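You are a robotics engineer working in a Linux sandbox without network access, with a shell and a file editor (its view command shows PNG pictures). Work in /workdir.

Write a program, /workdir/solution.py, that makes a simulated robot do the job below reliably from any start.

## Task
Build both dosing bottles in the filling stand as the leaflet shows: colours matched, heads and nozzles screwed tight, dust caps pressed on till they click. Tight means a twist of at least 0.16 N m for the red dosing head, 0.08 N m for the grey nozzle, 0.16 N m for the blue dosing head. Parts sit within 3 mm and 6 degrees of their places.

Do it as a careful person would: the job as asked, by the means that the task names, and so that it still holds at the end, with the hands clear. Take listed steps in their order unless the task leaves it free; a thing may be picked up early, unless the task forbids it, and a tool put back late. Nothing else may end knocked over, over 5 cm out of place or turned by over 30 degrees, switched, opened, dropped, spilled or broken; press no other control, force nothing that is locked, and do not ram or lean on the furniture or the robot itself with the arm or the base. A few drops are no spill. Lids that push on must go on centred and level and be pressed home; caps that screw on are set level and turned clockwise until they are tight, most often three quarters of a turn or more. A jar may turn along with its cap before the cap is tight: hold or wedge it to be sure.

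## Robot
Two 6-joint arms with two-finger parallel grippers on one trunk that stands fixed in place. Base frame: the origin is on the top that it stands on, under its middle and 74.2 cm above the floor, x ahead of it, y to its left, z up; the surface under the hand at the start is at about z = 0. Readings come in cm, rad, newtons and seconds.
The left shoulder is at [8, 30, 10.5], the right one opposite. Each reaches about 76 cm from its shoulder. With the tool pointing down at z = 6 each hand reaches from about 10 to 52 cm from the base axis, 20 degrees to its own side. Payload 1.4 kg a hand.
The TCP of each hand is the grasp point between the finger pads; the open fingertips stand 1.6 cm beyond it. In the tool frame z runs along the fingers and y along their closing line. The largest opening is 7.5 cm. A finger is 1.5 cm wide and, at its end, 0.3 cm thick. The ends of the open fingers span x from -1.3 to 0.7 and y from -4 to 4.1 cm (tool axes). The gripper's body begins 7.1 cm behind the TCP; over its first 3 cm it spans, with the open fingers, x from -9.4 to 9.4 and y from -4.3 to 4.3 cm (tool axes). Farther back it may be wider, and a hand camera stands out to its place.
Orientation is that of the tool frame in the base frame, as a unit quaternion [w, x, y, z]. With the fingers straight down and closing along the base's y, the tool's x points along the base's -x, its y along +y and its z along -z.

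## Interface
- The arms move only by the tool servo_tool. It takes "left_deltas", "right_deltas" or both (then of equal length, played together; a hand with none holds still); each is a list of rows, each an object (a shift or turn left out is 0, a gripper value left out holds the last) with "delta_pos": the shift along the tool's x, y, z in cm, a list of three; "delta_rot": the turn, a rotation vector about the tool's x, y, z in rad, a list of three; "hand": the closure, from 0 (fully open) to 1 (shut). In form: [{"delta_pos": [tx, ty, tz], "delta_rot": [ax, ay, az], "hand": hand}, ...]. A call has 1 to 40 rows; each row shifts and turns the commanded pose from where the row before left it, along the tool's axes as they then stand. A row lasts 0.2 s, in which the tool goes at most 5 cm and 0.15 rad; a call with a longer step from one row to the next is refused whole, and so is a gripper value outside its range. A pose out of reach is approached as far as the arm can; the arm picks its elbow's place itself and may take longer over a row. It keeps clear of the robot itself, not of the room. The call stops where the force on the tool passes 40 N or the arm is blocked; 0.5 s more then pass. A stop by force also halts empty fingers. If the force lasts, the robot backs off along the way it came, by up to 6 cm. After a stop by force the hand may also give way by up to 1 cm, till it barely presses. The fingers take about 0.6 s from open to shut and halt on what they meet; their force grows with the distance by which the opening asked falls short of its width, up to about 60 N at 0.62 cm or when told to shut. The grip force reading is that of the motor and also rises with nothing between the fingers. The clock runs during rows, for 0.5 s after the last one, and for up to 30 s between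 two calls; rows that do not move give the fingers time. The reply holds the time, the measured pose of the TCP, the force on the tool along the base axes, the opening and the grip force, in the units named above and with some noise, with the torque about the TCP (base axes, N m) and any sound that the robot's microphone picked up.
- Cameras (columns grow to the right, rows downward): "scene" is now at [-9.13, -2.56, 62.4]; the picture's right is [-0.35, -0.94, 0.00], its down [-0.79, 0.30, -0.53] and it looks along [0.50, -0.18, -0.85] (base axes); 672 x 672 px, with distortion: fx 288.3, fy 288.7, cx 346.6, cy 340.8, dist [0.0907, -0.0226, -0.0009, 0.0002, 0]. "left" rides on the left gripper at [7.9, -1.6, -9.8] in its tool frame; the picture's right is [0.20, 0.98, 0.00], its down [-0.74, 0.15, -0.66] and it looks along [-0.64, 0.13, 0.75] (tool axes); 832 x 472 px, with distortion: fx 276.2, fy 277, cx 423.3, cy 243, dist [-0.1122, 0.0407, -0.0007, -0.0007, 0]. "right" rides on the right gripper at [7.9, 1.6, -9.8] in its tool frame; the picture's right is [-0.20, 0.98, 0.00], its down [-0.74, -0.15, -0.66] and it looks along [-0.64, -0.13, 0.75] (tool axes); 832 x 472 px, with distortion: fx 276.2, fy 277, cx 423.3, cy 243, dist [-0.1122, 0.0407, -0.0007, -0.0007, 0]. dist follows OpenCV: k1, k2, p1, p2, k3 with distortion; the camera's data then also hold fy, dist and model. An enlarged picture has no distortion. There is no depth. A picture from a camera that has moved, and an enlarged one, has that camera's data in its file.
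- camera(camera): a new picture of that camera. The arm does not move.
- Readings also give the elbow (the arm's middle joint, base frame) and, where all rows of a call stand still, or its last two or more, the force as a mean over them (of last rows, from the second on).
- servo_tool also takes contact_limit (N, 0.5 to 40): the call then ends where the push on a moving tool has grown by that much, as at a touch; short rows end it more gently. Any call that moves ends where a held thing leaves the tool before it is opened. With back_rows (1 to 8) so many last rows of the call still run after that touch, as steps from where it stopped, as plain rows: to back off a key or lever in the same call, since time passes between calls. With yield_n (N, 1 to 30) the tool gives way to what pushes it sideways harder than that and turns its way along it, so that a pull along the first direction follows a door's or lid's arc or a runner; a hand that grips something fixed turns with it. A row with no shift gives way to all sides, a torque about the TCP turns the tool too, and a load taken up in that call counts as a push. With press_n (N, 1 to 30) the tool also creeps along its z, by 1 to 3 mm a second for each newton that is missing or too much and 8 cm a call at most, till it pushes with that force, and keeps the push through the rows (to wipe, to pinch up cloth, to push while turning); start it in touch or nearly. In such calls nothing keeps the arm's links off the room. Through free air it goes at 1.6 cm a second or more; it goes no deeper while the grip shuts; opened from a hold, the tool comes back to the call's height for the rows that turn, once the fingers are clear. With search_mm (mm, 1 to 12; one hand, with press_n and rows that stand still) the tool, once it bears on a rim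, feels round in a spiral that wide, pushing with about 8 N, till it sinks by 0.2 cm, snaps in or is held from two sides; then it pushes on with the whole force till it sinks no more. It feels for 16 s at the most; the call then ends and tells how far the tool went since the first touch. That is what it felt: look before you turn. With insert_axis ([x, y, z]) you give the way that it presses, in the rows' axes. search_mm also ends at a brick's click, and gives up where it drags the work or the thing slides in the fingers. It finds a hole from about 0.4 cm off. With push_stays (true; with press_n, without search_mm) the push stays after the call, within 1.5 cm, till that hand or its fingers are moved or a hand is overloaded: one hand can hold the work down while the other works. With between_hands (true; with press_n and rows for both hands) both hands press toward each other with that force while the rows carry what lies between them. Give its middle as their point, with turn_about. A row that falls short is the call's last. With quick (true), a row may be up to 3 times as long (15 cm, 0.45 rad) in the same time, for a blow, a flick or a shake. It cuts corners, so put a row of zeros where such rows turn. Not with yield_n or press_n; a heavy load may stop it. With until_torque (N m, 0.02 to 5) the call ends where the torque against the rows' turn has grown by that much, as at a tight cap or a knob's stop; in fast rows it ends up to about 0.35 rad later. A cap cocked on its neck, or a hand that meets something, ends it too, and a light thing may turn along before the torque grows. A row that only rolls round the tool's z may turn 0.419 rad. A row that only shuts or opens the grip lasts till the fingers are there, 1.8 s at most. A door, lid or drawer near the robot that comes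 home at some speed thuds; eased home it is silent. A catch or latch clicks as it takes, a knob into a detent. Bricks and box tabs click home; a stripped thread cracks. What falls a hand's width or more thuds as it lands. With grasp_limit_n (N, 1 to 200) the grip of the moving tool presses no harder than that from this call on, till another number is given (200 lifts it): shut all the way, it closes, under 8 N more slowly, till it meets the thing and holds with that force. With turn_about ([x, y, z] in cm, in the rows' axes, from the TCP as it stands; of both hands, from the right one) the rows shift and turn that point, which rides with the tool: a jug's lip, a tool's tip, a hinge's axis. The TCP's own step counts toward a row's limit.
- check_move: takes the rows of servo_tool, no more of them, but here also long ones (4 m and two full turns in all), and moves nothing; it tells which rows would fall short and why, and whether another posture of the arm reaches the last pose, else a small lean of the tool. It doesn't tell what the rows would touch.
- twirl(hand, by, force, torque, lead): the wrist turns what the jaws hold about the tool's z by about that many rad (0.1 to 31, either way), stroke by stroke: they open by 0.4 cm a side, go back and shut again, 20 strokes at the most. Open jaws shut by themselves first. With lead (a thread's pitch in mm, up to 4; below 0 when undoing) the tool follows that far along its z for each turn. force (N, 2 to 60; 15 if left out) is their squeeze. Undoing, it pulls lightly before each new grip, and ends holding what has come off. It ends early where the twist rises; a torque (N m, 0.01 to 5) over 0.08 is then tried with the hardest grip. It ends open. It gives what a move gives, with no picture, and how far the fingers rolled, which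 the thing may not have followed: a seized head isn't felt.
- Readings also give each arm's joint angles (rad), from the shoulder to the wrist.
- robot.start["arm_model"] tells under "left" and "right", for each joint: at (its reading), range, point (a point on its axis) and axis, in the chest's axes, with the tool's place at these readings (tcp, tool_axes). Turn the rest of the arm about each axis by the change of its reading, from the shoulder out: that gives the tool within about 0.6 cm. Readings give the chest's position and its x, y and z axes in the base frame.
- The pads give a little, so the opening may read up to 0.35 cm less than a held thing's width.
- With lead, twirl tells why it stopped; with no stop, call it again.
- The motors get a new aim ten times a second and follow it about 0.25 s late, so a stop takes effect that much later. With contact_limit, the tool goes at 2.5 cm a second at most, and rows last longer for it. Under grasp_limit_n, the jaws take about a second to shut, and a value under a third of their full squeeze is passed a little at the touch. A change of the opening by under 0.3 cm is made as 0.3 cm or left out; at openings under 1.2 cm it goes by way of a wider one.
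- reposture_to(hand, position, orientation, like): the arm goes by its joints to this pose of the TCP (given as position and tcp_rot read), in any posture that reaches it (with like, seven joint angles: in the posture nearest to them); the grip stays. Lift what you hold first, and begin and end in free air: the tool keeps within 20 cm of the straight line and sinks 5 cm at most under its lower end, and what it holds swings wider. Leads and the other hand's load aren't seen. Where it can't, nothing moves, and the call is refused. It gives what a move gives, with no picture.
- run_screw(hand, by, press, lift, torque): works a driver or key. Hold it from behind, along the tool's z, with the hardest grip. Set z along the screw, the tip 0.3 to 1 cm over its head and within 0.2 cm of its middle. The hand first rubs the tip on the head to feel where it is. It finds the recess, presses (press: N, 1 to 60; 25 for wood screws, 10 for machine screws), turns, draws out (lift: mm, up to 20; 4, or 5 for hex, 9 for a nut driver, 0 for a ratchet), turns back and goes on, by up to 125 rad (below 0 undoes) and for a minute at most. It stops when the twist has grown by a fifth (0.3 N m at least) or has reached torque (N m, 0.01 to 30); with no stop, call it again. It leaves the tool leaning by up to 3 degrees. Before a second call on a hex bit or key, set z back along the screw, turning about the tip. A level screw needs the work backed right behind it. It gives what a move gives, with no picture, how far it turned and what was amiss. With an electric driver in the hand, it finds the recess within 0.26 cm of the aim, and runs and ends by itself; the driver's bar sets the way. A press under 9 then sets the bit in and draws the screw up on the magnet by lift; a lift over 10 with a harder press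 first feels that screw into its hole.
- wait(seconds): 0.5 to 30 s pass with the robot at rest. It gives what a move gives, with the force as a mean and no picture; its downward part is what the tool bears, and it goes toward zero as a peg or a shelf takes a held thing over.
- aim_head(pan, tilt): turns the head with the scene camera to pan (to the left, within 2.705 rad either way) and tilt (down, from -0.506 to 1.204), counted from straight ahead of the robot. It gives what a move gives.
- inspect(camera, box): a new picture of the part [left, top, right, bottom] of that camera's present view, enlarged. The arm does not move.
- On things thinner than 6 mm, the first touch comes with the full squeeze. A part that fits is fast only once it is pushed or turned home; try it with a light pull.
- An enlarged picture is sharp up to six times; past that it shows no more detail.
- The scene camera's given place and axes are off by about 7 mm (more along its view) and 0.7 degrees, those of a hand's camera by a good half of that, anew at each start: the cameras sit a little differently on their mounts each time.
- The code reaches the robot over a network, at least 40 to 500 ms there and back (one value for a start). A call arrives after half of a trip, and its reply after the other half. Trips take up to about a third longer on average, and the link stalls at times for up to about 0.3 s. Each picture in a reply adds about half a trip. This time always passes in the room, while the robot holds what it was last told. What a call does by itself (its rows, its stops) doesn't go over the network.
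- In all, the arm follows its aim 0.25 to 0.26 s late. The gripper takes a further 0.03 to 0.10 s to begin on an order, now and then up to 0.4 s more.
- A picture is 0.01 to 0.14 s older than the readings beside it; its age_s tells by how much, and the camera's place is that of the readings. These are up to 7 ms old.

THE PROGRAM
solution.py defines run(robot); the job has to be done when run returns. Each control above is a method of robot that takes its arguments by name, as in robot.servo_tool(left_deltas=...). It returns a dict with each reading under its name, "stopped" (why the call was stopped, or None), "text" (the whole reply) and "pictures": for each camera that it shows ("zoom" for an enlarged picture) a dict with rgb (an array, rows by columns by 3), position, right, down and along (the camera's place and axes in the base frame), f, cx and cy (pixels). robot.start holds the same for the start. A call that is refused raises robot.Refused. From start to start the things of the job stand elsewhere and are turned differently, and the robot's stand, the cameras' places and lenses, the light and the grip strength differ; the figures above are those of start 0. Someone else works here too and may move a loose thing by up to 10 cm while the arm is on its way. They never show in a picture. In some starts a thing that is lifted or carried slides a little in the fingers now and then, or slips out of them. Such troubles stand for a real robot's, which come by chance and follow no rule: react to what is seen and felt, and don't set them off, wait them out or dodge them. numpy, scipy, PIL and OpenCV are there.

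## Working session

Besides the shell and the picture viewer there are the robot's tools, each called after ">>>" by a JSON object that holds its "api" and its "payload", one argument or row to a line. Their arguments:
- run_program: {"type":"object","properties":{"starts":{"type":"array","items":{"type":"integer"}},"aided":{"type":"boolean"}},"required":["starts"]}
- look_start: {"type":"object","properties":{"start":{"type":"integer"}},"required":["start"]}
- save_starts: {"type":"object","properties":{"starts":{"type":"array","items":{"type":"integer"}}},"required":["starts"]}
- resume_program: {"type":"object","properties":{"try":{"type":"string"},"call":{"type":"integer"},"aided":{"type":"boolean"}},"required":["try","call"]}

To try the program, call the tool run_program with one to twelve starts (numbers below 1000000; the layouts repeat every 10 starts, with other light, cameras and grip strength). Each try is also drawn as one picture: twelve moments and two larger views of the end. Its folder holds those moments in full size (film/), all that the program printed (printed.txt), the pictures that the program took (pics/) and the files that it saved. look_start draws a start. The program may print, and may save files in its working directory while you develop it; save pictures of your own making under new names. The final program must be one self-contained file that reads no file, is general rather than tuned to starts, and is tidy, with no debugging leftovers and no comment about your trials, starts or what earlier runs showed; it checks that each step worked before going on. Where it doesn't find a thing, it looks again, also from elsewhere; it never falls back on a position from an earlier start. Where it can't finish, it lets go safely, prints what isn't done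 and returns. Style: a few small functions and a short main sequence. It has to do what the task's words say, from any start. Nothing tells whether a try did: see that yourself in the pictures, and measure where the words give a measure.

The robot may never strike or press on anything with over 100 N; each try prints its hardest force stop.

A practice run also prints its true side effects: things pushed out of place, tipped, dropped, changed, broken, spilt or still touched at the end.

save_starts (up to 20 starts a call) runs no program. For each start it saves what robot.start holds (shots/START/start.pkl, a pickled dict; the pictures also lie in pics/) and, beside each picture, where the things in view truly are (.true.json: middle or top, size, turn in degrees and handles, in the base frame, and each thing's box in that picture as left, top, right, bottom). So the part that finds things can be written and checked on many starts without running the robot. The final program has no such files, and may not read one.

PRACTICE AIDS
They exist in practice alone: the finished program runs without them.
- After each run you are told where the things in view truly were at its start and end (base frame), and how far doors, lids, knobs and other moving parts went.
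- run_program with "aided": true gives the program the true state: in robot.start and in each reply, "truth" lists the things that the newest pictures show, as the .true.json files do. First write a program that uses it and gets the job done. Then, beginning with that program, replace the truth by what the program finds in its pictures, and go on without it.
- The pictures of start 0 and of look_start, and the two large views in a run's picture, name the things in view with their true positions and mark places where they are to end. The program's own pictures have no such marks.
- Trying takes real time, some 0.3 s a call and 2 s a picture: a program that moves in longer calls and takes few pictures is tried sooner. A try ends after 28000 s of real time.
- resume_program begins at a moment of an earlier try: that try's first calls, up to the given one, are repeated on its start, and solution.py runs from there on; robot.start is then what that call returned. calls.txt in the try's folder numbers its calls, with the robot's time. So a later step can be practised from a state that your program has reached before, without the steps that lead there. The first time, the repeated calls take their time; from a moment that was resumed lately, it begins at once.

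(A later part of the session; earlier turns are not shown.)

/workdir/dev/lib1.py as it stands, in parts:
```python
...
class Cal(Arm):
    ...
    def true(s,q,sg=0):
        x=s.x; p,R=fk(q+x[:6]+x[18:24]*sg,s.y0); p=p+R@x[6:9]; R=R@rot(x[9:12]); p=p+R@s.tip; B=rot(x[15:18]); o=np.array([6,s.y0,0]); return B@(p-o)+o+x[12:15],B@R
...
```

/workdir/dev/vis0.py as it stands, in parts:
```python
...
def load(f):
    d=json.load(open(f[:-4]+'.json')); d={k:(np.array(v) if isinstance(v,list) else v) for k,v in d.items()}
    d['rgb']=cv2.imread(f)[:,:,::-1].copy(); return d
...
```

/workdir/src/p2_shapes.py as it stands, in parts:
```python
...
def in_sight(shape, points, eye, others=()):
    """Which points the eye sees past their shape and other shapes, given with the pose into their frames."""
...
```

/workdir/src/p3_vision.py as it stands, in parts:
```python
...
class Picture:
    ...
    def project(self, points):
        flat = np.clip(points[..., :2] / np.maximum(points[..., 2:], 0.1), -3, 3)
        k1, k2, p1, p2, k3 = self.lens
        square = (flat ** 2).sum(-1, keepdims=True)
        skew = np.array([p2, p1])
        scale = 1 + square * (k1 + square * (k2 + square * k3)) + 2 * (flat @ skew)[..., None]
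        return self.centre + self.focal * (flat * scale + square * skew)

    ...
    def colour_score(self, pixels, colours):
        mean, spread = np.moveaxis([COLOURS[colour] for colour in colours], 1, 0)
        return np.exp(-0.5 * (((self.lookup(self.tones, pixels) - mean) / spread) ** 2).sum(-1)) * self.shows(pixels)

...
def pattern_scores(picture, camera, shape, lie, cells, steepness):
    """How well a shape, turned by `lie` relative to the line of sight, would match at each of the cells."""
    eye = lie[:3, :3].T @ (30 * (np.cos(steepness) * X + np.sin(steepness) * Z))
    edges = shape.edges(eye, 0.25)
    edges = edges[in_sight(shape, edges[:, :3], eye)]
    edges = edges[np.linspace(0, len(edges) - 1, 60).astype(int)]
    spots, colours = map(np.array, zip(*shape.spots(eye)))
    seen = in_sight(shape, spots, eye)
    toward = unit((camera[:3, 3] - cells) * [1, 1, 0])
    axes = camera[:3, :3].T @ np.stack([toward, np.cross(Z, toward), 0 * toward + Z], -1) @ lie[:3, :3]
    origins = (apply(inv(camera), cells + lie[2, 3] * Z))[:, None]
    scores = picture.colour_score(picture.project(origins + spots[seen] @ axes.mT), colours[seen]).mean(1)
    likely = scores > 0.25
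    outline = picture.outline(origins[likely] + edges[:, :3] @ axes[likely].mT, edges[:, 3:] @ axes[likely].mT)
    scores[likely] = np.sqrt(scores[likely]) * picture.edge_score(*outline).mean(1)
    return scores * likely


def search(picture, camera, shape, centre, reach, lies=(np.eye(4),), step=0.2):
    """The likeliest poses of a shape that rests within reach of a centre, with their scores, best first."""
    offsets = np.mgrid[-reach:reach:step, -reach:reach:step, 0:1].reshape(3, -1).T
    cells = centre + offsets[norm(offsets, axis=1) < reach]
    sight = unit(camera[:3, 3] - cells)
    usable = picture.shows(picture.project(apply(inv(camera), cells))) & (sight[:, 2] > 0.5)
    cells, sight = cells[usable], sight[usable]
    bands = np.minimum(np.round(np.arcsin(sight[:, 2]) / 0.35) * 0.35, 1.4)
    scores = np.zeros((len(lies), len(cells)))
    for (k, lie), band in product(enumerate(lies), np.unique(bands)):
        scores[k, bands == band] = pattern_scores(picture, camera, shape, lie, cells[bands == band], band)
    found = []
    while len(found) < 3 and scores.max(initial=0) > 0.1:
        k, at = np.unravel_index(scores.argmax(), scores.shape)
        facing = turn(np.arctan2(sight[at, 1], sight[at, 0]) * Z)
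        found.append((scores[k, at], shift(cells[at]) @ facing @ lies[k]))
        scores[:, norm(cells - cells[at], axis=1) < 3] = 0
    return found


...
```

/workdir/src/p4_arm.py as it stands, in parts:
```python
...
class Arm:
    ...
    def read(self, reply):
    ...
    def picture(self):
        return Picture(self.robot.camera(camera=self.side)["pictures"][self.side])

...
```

View /workdir/tmp/m.png

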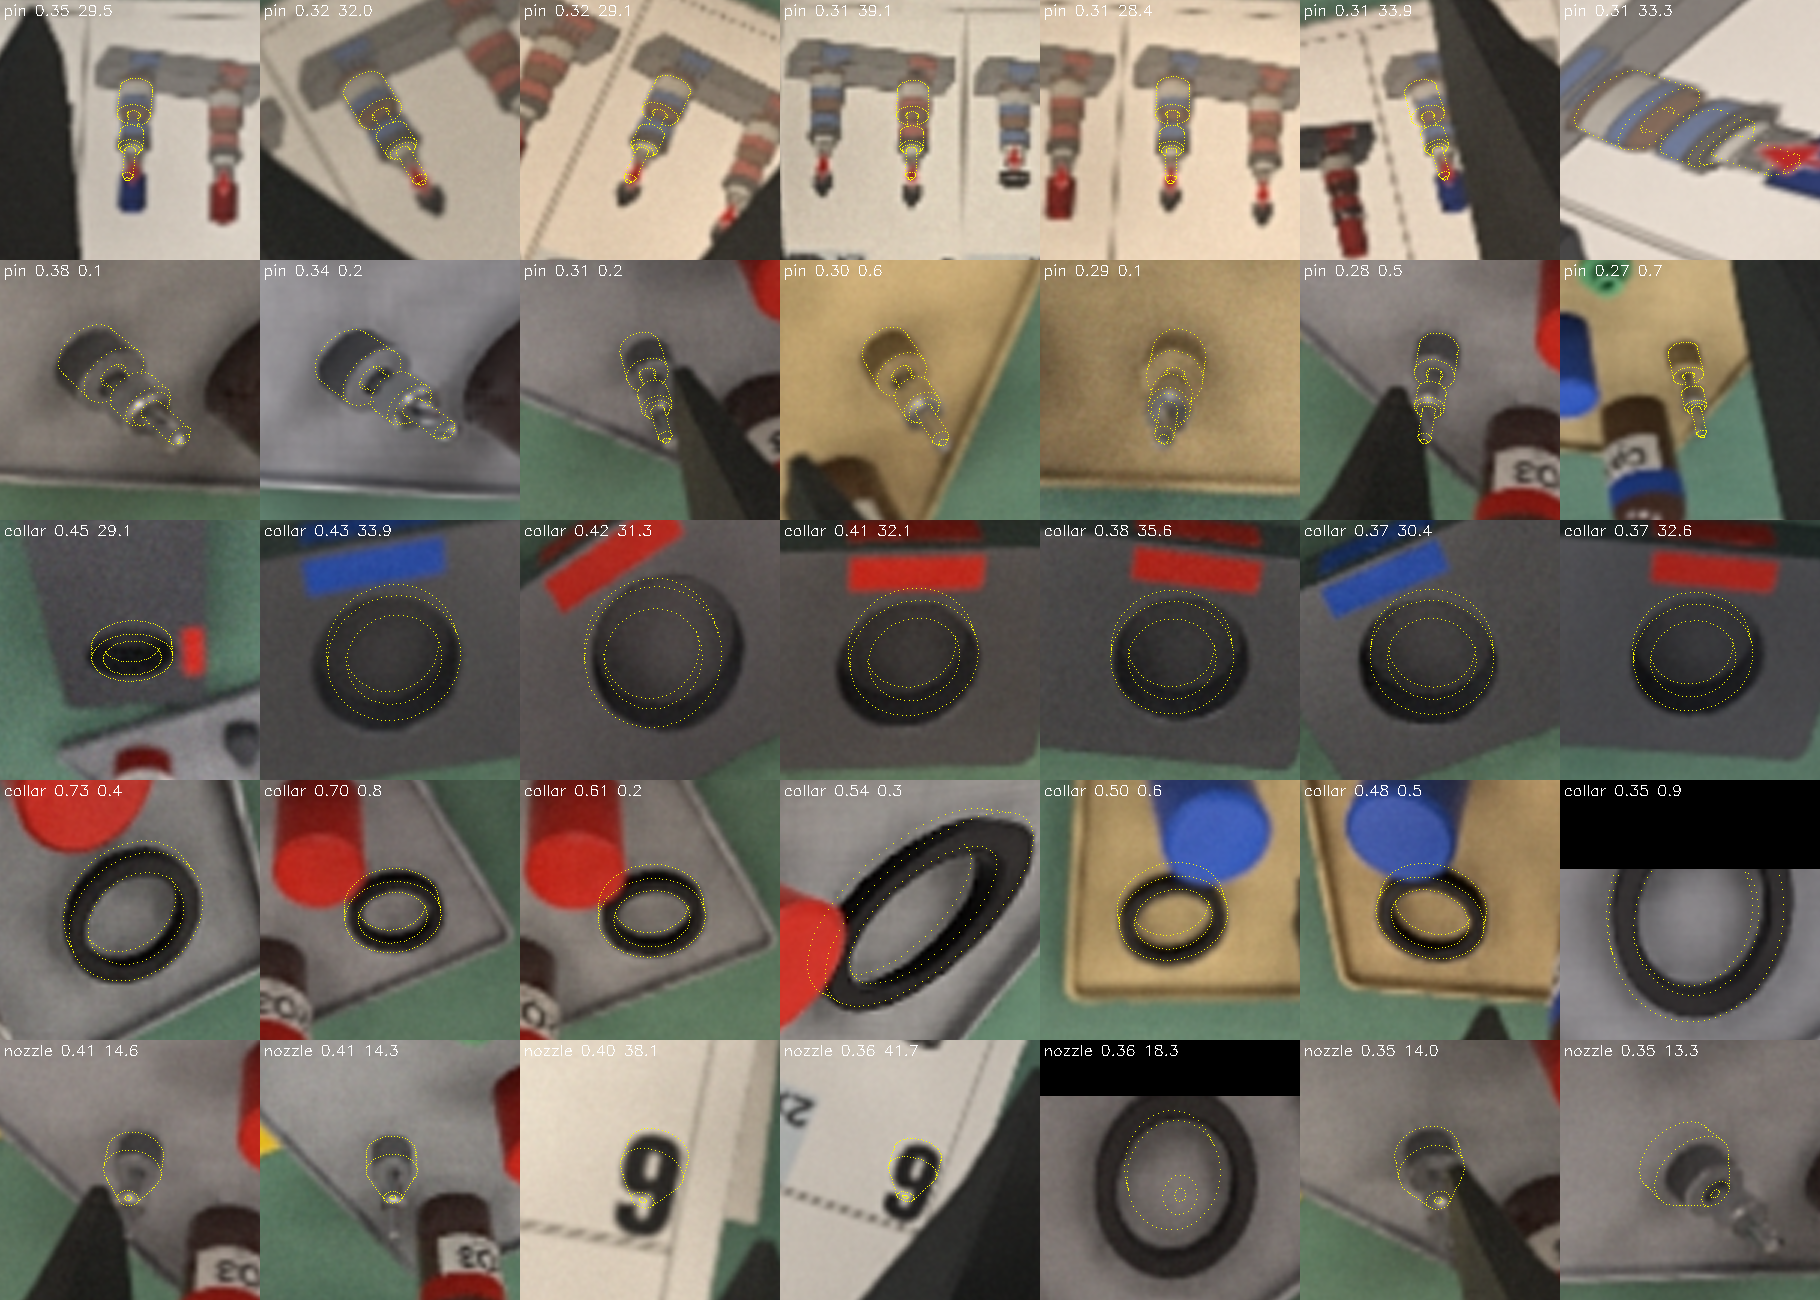

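```bash
cd /workdir && ls dev && sed -n '/def pick/,$p' dev/lib1.py && for f in $(ls -t dev/e*.py | head -5); do echo "## $f"; cat $f | cut -c1-260; done
```

```text
ba.py
e1.py
e10.py
e11.py
e12.py
e2.py
e3.py
e4.py
e5.py
e6.py
e7.py
e8.py
e9.py
lib0.py
lib1.py
mk.sh
prof0.py
vis0.py
def pick(robot,a,xy,z,w,force,lean=.18,roll=0,up=13):
    R=tool(a.radial(xy)+roll,lean); p=np.array([*xy,z])
    a.swing(np.array([*xy,13.]),R,hand=1-min(7.5,w+2)/7.5); a.straight(p+[0,0,2.5],R); a.straight(p,R,.6); a.settle(p,tol=.04); a.tell('at part',p,R)
    a.grip(0,7,grasp_limit_n=force); a.tell('gripped',p,R); a.straight(p+[0,0,2.5],R,.6); a.straight(np.array([*xy,up]),R); snap(robot,a)
def put(robot,a,xy,z0,z1,up,lean=.18,roll=0,dip=.6,foot=0):
    R=tool(a.radial(xy)+roll,lean); p=np.array([*xy,z0])
    a.swing(np.array([*xy,up]),R); a.straight(p,R,.6); a.tell('over',p,R); a.settle(p,R.T@[0,0,-foot]); snap(robot,a)
    a.dip(dip); a.tell('dipped',p,R)
    p=np.array([*xy,z1]); a.straight(p,R,.3); a.tell('down',p,R); snap(robot,a); return p,R
RED=np.array([21.577,-38.369])+rot([0,0,-2.128])[:2,:2]@[-5.58,0]
def setup(robot):
    a=Cal(robot,'right'); b=Arm(robot,'left')
    b.absolute(np.array([40,19,14.]),tool(-np.pi/2-.25,.7)); b.base_pic=b.pic()
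    class B: side='left'; base_pic=b.base_pic
    return a,lambda z=11,h=40:snap(robot,B(),np.array([*RED,z]),h)

def tr(a):
    o=[]
    for t in a.r.get('truth',[]):
        if t['name'] in SHORT and np.hypot(*(np.array(t['centre'][:2])-RED))<(2 if t['name']!='filling stand' else 8): o.append('%s %s y%s t%s'%(SHORT[t['name']],t['centre'],t.get('yaw'),t.get('tilt')))
    return '; '.join(o)
def resync(a): a.absolute(a.p+[0,0,.5],a.R)
KP=np.array([80,80,80,10,10,10.])
def adopt(robot):
    a=Cal(robot,'right'); a.cp,a.cR=fk(a.q-MID,a.y0); return a
def push(a,q,F):
    return jac(q,a.y0)[2]*-F/100/KP
def brief(a): return [k for k in tr(a).split(';') if 'guide' not in k and 'pin' not in k and '[21.6, -38.4, 1.4] y-122.0 t0' not in k]
def turn(a,xy,yaw,by,F,lean=0):
    z=a.now()[0][2]; n=int(abs(by)/.1)+1; qs=[a.solve(np.array([*xy,z]),tool(yaw+by*k/n,lean)) for k in range(n+1)]
    cs=[q-MID+DEAD*np.clip((q-p)/.003,-1,1)*.9+push(a,q,F) for p,q in zip(qs,qs[1:])]; a.send(cs+[cs[-1]]*2); yaw+=by
    p,R=a.now(); print('yaw %.2f F%d'%(yaw,F),p,np.degrees(rvec(R@tool(yaw,lean).T)).round(1),'F',a.force,'M',a.r['right_moment'],'lag6 %.3f'%(a.q-a.c)[5],brief(a))
    return yaw
## dev/e12.py
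def run(robot):
    arms={s:Cal(robot,s) for s in ('left','right')}
    for s,a in arms.items():
        a.absolute(np.array([6,a.y0,17])+rot([0,0,np.sign(a.y0)*1.5])@[22,0,0],tool(np.sign(a.y0)*1.5,.1))
    P={'right':dict(cap=(15.7,-28.2,2.3),collar=(15.7,-34.2,2.2),guide=(15.7,-22.2,3.3),nozzle=(15.8,-16.2,2.2),pin=(22.5,-28.3,4.9),bottle=(22.3,-34.3,5),b14=(19.8,-30,5.8),h14=(19.8,-30,11),g14=(19.8,-30,13),up10=(15.7,-28.2,11),up14=(20,-30,19)),
       'left':dict(cap=(17.5,31.6,2.3),collar=(17.1,37.6,2.2),guide=(17.8,25.6,3.3))}
    rolls=[-1.9,-1.57,-1.3,-1.05,-.8,-.55,-.3,0,.3,.55,.8,1.05,1.3,1.57,1.9]
    for s,a in arms.items():
        a.absolute(np.array([30,a.y0,15.]),tool(0,.1))
        for name,p in P[s].items():
            p=np.array(p,float); print(s,name,'r %.1f'%np.hypot(p[0]-6,p[1]-a.y0))
            for lean in (-.3,-.15,0,.18):
                o=''
                for roll in rolls:
                    R=tool(a.radial(p)+roll,lean); q=ik(p,R,a.y0)
                    if margin(q)<0: o+='j'; continue
                    keep=a.cp,a.cR; rows=a.rows([(np.array([26,a.y0,p[2]]),R),(p,R)]); a.cp,a.cR=keep
                    r=robot.check_move(**{s+'_deltas':rows}); k=[k for k in r if 'fall short' in k]
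                    o+='x' if k else '.'
                    if k and roll==0 and lean==0: print({x:r[x] for x in r if x not in ('pictures','truth','text')})
                print('  %5.2f'%lean,o)
        a.absolute(np.array([6,a.y0,17])+rot([0,0,np.sign(a.y0)*1.5])@[22,0,0],tool(np.sign(a.y0)*1.5,.1))
## dev/e11.py
def run(robot):
    a=adopt(robot); b=Arm(robot,'left'); b.base_pic=b.pic(); side=lambda z=14,h=34:snap(robot,b,np.array([*RED,z]),h)
    xy=np.array([24.62,-33.72])
    a.grip(5); p,R=a.now(); a.absolute(a.p+[0,0,.3],a.R); a.straight(np.array([*xy,17.3]),R,.6); side()
    a.swing(np.array([*xy,19]),tool(a.radial(xy)-.3,.18))
    cap=np.array([15.2,-9.3])
    a.swing(np.array([*cap,18]),tool(a.radial(cap),.18))
    pick(robot,a,cap,2.35,3.2,30,up=19)
    R=tool(a.radial(xy),.18); p=np.array([*xy,18.1])
    a.swing(np.array([*xy,19]),R); a.straight(p,R,.6); a.tell('over',p,R); a.settle(p,R.T@[0,0,-1.9]); snap(robot,a); side()
    for z in (17,16,15.4,15,14.7,14.4,14.1):
        p=np.array([*xy,z]); a.straight(p,R,.3); a.tell('down',p,R); print(brief(a))
        if a.force[2]>4: break
    snap(robot,a); side()
    for F in (5,8,11,14,17,20,24,28):
        q=a.solve(np.array([*xy,a.now()[0][2]]),R); r=a.send([q-MID+push(a,q,F)+DEAD*np.sign(push(a,q,F))*.5]*4); a.tell('F%d'%F,p,R); print(brief(a))
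        if 'click' in r['text']: print(r['text']); break
    snap(robot,a); side()
    a.relax(n=2); a.grip(5); side(); print(tr(a))
## dev/e10.py
def run(robot):
    a=adopt(robot); b=Arm(robot,'left'); b.base_pic=b.pic(); side=lambda z=13,h=30:snap(robot,b,np.array([*RED,z]),h)
    xy=np.array([24.62,-33.68]); y0=a.radial(xy)+1.2
    a.grip(4); print(brief(a)); a.absolute(a.p+[0,0,.3],a.R); print(brief(a)); z=14.9
    for i in range(7):
        a.glide([a.solve(np.array([*xy,z]),tool(t,0)) for t in np.linspace(y0-2.6,y0,20)]); a.settle(xy,tol=.05); a.grip(0,6,grasp_limit_n=40); a.tell('regrip'); y=y0; n=0
        for k in range(8):
            y=turn(a,xy,y,-.325,10 if n==0 else 10+3*n)
            if a.r['right_moment'][2]>.14: n+=1
        z=a.now()[0][2]; a.relax(n=2); a.grip(3.4)
        if n>=2: break
    snap(robot,a); side(); print(tr(a))
## dev/e9.py
def run(robot):
    a=adopt(robot); b=Arm(robot,'left'); b.base_pic=b.pic(); side=lambda z=13,h=30:snap(robot,b,np.array([*RED,z]),h)
    xy=np.array([24.62,-33.68]); y0=a.radial(xy)+1.2
    a.grip(4); print(brief(a)); a.absolute(a.p+[0,0,.3],a.R); print(brief(a)); z=15.2
    for i in range(7):
        a.glide([a.solve(np.array([*xy,z]),tool(t,0)) for t in np.linspace(y0-2.6 if i else y0,y0,20 if i else 2)]); a.settle(xy,tol=.05); a.grip(0,6,grasp_limit_n=40); a.tell('regrip'); y=y0; n=0
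        for k in range(5):
            y=turn(a,xy,y,-.52,8 if n==0 else 8+5*n)
            if a.r['right_moment'][2]>.14: n+=1
        z=a.now()[0][2]; a.relax(n=2); a.grip(3.4)
        if n>=2: break
    snap(robot,a); side(); print(tr(a))
## dev/e8.py
def run(robot):
    a,side=setup(robot); resync(a); side(); 
    a.swing(np.array([22.8,-24,17.5]),tool(.3,.18))
    pick(robot,a,(22.801,-20.553),2.6,3.6,40,lean=0,roll=-.5,up=15)
    xy=RED; R=tool(a.radial(xy)+1.2,0); foot=R.T@[0,0,-2.2]
    a.swing(np.array([24,-27,16.6]),tool(a.radial(xy)+.8,0))
    p=np.array([*xy,16.6]); a.swing(p,R); a.settle(p,foot); a.tell('over',p,R); snap(robot,a); side(13)
    for z in (15,14,13.2,12.6,12.2,11.8,11.4):
        p[2]=z; a.straight(p,R,.4); a.tell('down',p,R); print('      ',tr(a))
        if a.now()[0][2]-z>.3: break
        a.settle(p,foot,.05)
    snap(robot,a); side(12)
```

```bash
cd /workdir && cat dev/e7.py | cut -c1-260; python3 - <<'E'
import json,glob
d=json.load(open(glob.glob('shots/3/pics/*scene*.true.json')[0]))
for t in (d if isinstance(d,list) else d.get('things',d)): print({k:v for k,v in t.items() if k!='box'})
E
```

```text
def run(robot):
    a=Cal(robot,'right'); log=[]
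    a.absolute(np.array([24.5,-33.6,14.]),tool(-.2,0.18)); c0=a.c.copy()
    for j in range(6):
        c=c0.copy(); c[j]-=.04; a.send([c]*2); c[j]=c0[j]; a.send([c]*2)
        for k,d in enumerate([.002]*14+[-.002]*32+[.002]*26):
            c[j]+=d; a.send([c]); log.append((j,c.copy(),a.q.copy(),a.p.copy(),a.r['right_joint angles']))
    pickle.dump(log,open('e7.pkl','wb'))
{'name': 'filling stand', 'centre': [21.6, -38.4, 1.4], 'size': [20.0, 7.2, 2.8], 'yaw': -122.0, 'tilt': 0, 'foot_top_z': [0.0, 2.8]}
{'name': 'iron oxide bottle', 'centre': [21.0, -2.6, 5.0], 'size': [4.0, 4.0, 9.2], 'yaw': -84.0, 'tilt': 0, 'foot_top_z': [0.4, 9.6]}
{'name': 'pin guide', 'centre': [15.6, -15.2, 1.5], 'size': [2.4, 2.4, 2.2], 'yaw': -84.0, 'tilt': 0, 'foot_top_z': [0.4, 2.6]}
{'name': 'dosing pin', 'centre': [21.8, -8.6, 3.0], 'size': [1.2, 1.2, 5.2], 'yaw': -84.0, 'tilt': 0, 'foot_top_z': [0.4, 5.6]}
{'name': 'hanger collar', 'centre': [14.5, -3.3, 0.8], 'size': [4.0, 3.8, 0.8], 'yaw': -84.0, 'tilt': 0, 'foot_top_z': [0.4, 1.3]}
{'name': 'cobalt oxide bottle', 'centre': [19.0, -75.0, 5.0], 'size': [4.0, 4.0, 9.2], 'yaw': -103.0, 'tilt': 0, 'foot_top_z': [0.4, 9.6]}
{'name': 'pin guide', 'centre': [15.2, -61.8, 1.5], 'size': [2.4, 2.4, 2.2], 'yaw': -103.0, 'tilt': 0, 'foot_top_z': [0.4, 2.6]}
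{'name': 'dosing pin', 'centre': [20.5, -69.2, 3.0], 'size': [1.2, 1.2, 5.2], 'yaw': -103.0, 'tilt': 0, 'foot_top_z': [0.4, 5.6]}
{'name': 'hanger collar', 'centre': [12.6, -73.5, 0.8], 'size': [4.0, 3.8, 0.8], 'yaw': -103.0, 'tilt': 0, 'foot_top_z': [0.4, 1.3]}
{'name': 'red dosing head', 'centre': [22.8, -20.6, 3.1], 'size': [3.6, 3.6, 5.4], 'yaw': 96.0, 'tilt': 0, 'foot_top_z': [0.4, 5.8]}
{'name': 'grey nozzle', 'centre': [16.2, -21.2, 1.7], 'size': [2.3, 2.3, 2.6], 'yaw': 96.0, 'tilt': 0, 'foot_top_z': [0.4, 3.0]}
{'name': 'red dust cap', 'centre': [15.0, -9.3, 2.5], 'size': [3.2, 3.2, 4.2], 'yaw': 96.0, 'tilt': 0, 'foot_top_z': [0.4, 4.6]}
{'name': 'blue dosing head', 'centre': [23.0, -57.4, 3.1], 'size': [3.6, 3.6, 5.4], 'yaw': 77.0, 'tilt': 0, 'foot_top_z': [0.4, 5.8]}
{'name': 'grey nozzle', 'centre': [16.5, -55.9, 1.7], 'size': [2.3, 2.3, 2.6], 'yaw': 77.0, 'tilt': 0, 'foot_top_z': [0.4, 3.0]}
{'name': 'blue dust cap', 'centre': [13.9, -67.7, 2.5], 'size': [3.2, 3.2, 4.2], 'yaw': 77.0, 'tilt': 0, 'foot_top_z': [0.4, 4.6]}
{'name': 'dosing bottle leaflet', 'centre': [44.6, -28.7, 13.3], 'size': [42.0, 19.3, 26.5], 'yaw': -90.0, 'tilt': 0, 'foot_top_z': [0.0, 26.5]}
```

```bash
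cd /workdir && python3 - <<'E'
s=open('src/p3_vision.py').read()
old=s[s.index("    scores = picture.colour_score(picture.project(origins"):s.index("    likely = scores > 0.25")]
new='''    hits = picture.colour_score(picture.project(origins + spots @ axes.mT), colours)
    scores = np.min([hits[:, colours == colour].mean(1) for colour in set(colours)], axis=0)
'''
s=s.replace(old,new)
s=s.replace('''    spots, colours = map(np.array, zip(*shape.spots(eye)))
    seen = in_sight(shape, spots, eye)
''','''    spots, colours = map(np.array, zip(*shape.spots(eye)))
    seen = in_sight(shape, spots, eye)
    spots, colours = spots[seen], colours[seen]
''')
s=s.replace("bands = np.minimum(np.round(np.arcsin(sight[:, 2]) / 0.35) * 0.35, 1.4)","bands = np.minimum(np.round(np.arcsin(sight[:, 2]) / 0.28), 4) * 0.28")
open('src/p3_vision.py','w').write(s)
E
OMP_NUM_THREADS=1 python3 tmp/v6.py
```

```text
85.02183032035828
bottle blue true [0.61 0.65 0.67 0.68 0.69 0.71 0.72 0.72] 
     false [0.15, 0, 0, 0.12, 0.1, 0.13, 0, 0.16] err [0.68 0.99]
bottle red true [0.   0.53 0.61 0.64 0.64 0.65 0.66 0.67] 
     false [0.12, 0, 0.11, 0, 0.65, 0, 0.12, 0.15] err [0.5  0.76]
cap blue true [0.44 0.7  0.72 0.72 0.72 0.74 0.74 0.75] 
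     false [0.31, 0.22, 0.39, 0.28, 0.35, 0.31, 0.3, 0.27] err [0.39 0.56]
cap red true [0.   0.68 0.72 0.73 0.73 0.74 0.74 0.77] 
     false [0.36, 0.16, 0.34, 0.31, 0.31, 0.38, 0.32, 0.32] err [0.41 0.55]
collar None true [0.   0.3  0.3  0.35 0.48 0.49 0.49 0.5  0.56 0.57 0.61 0.69 0.71 0.71 0.71 0.73] 
     false [0.44, 0.45, 0.37, 0.39, 0.29, 0.4, 0.44, 0.43] err [0.43 0.85]
guide None true [0.   0.51 0.52 0.54 0.57 0.58 0.59 0.59 0.59 0.6  0.61 0.63 0.63 0.63 0.64 0.65] 
     false [0, 0, 0.11, 0, 0.16, 0, 0, 0.23] err [0.32 0.89]
head blue true [0.43 0.47 0.47 0.51 0.52 0.53 0.54 0.55] 
     false [0, 0, 0, 0, 0.14, 0, 0, 0] err [0.2  0.43]
head red true [0.44 0.53 0.54 0.56 0.6  0.61 0.63 0.68] 
     false [0, 0, 0.15, 0, 0.18, 0.16, 0.13, 0.12] err [0.26 0.45]
nozzle None true [0.46 0.49 0.5  0.52 0.52 0.53 0.55 0.56 0.59 0.6  0.62 0.63 0.64 0.65 0.66 0.66] 
     false [0.41, 0.32, 0.31, 0.38, 0.32, 0.41, 0.41, 0.37] err [0.22 0.47]
pin None true [0.   0.26 0.27 0.27 0.28 0.3  0.31 0.32 0.33 0.33 0.33 0.34 0.34 0.34 0.35 0.38] 
     false [0.31, 0.25, 0.31, 0.33, 0.37, 0.33, 0.3, 0.34] err [0.36 0.64]
```

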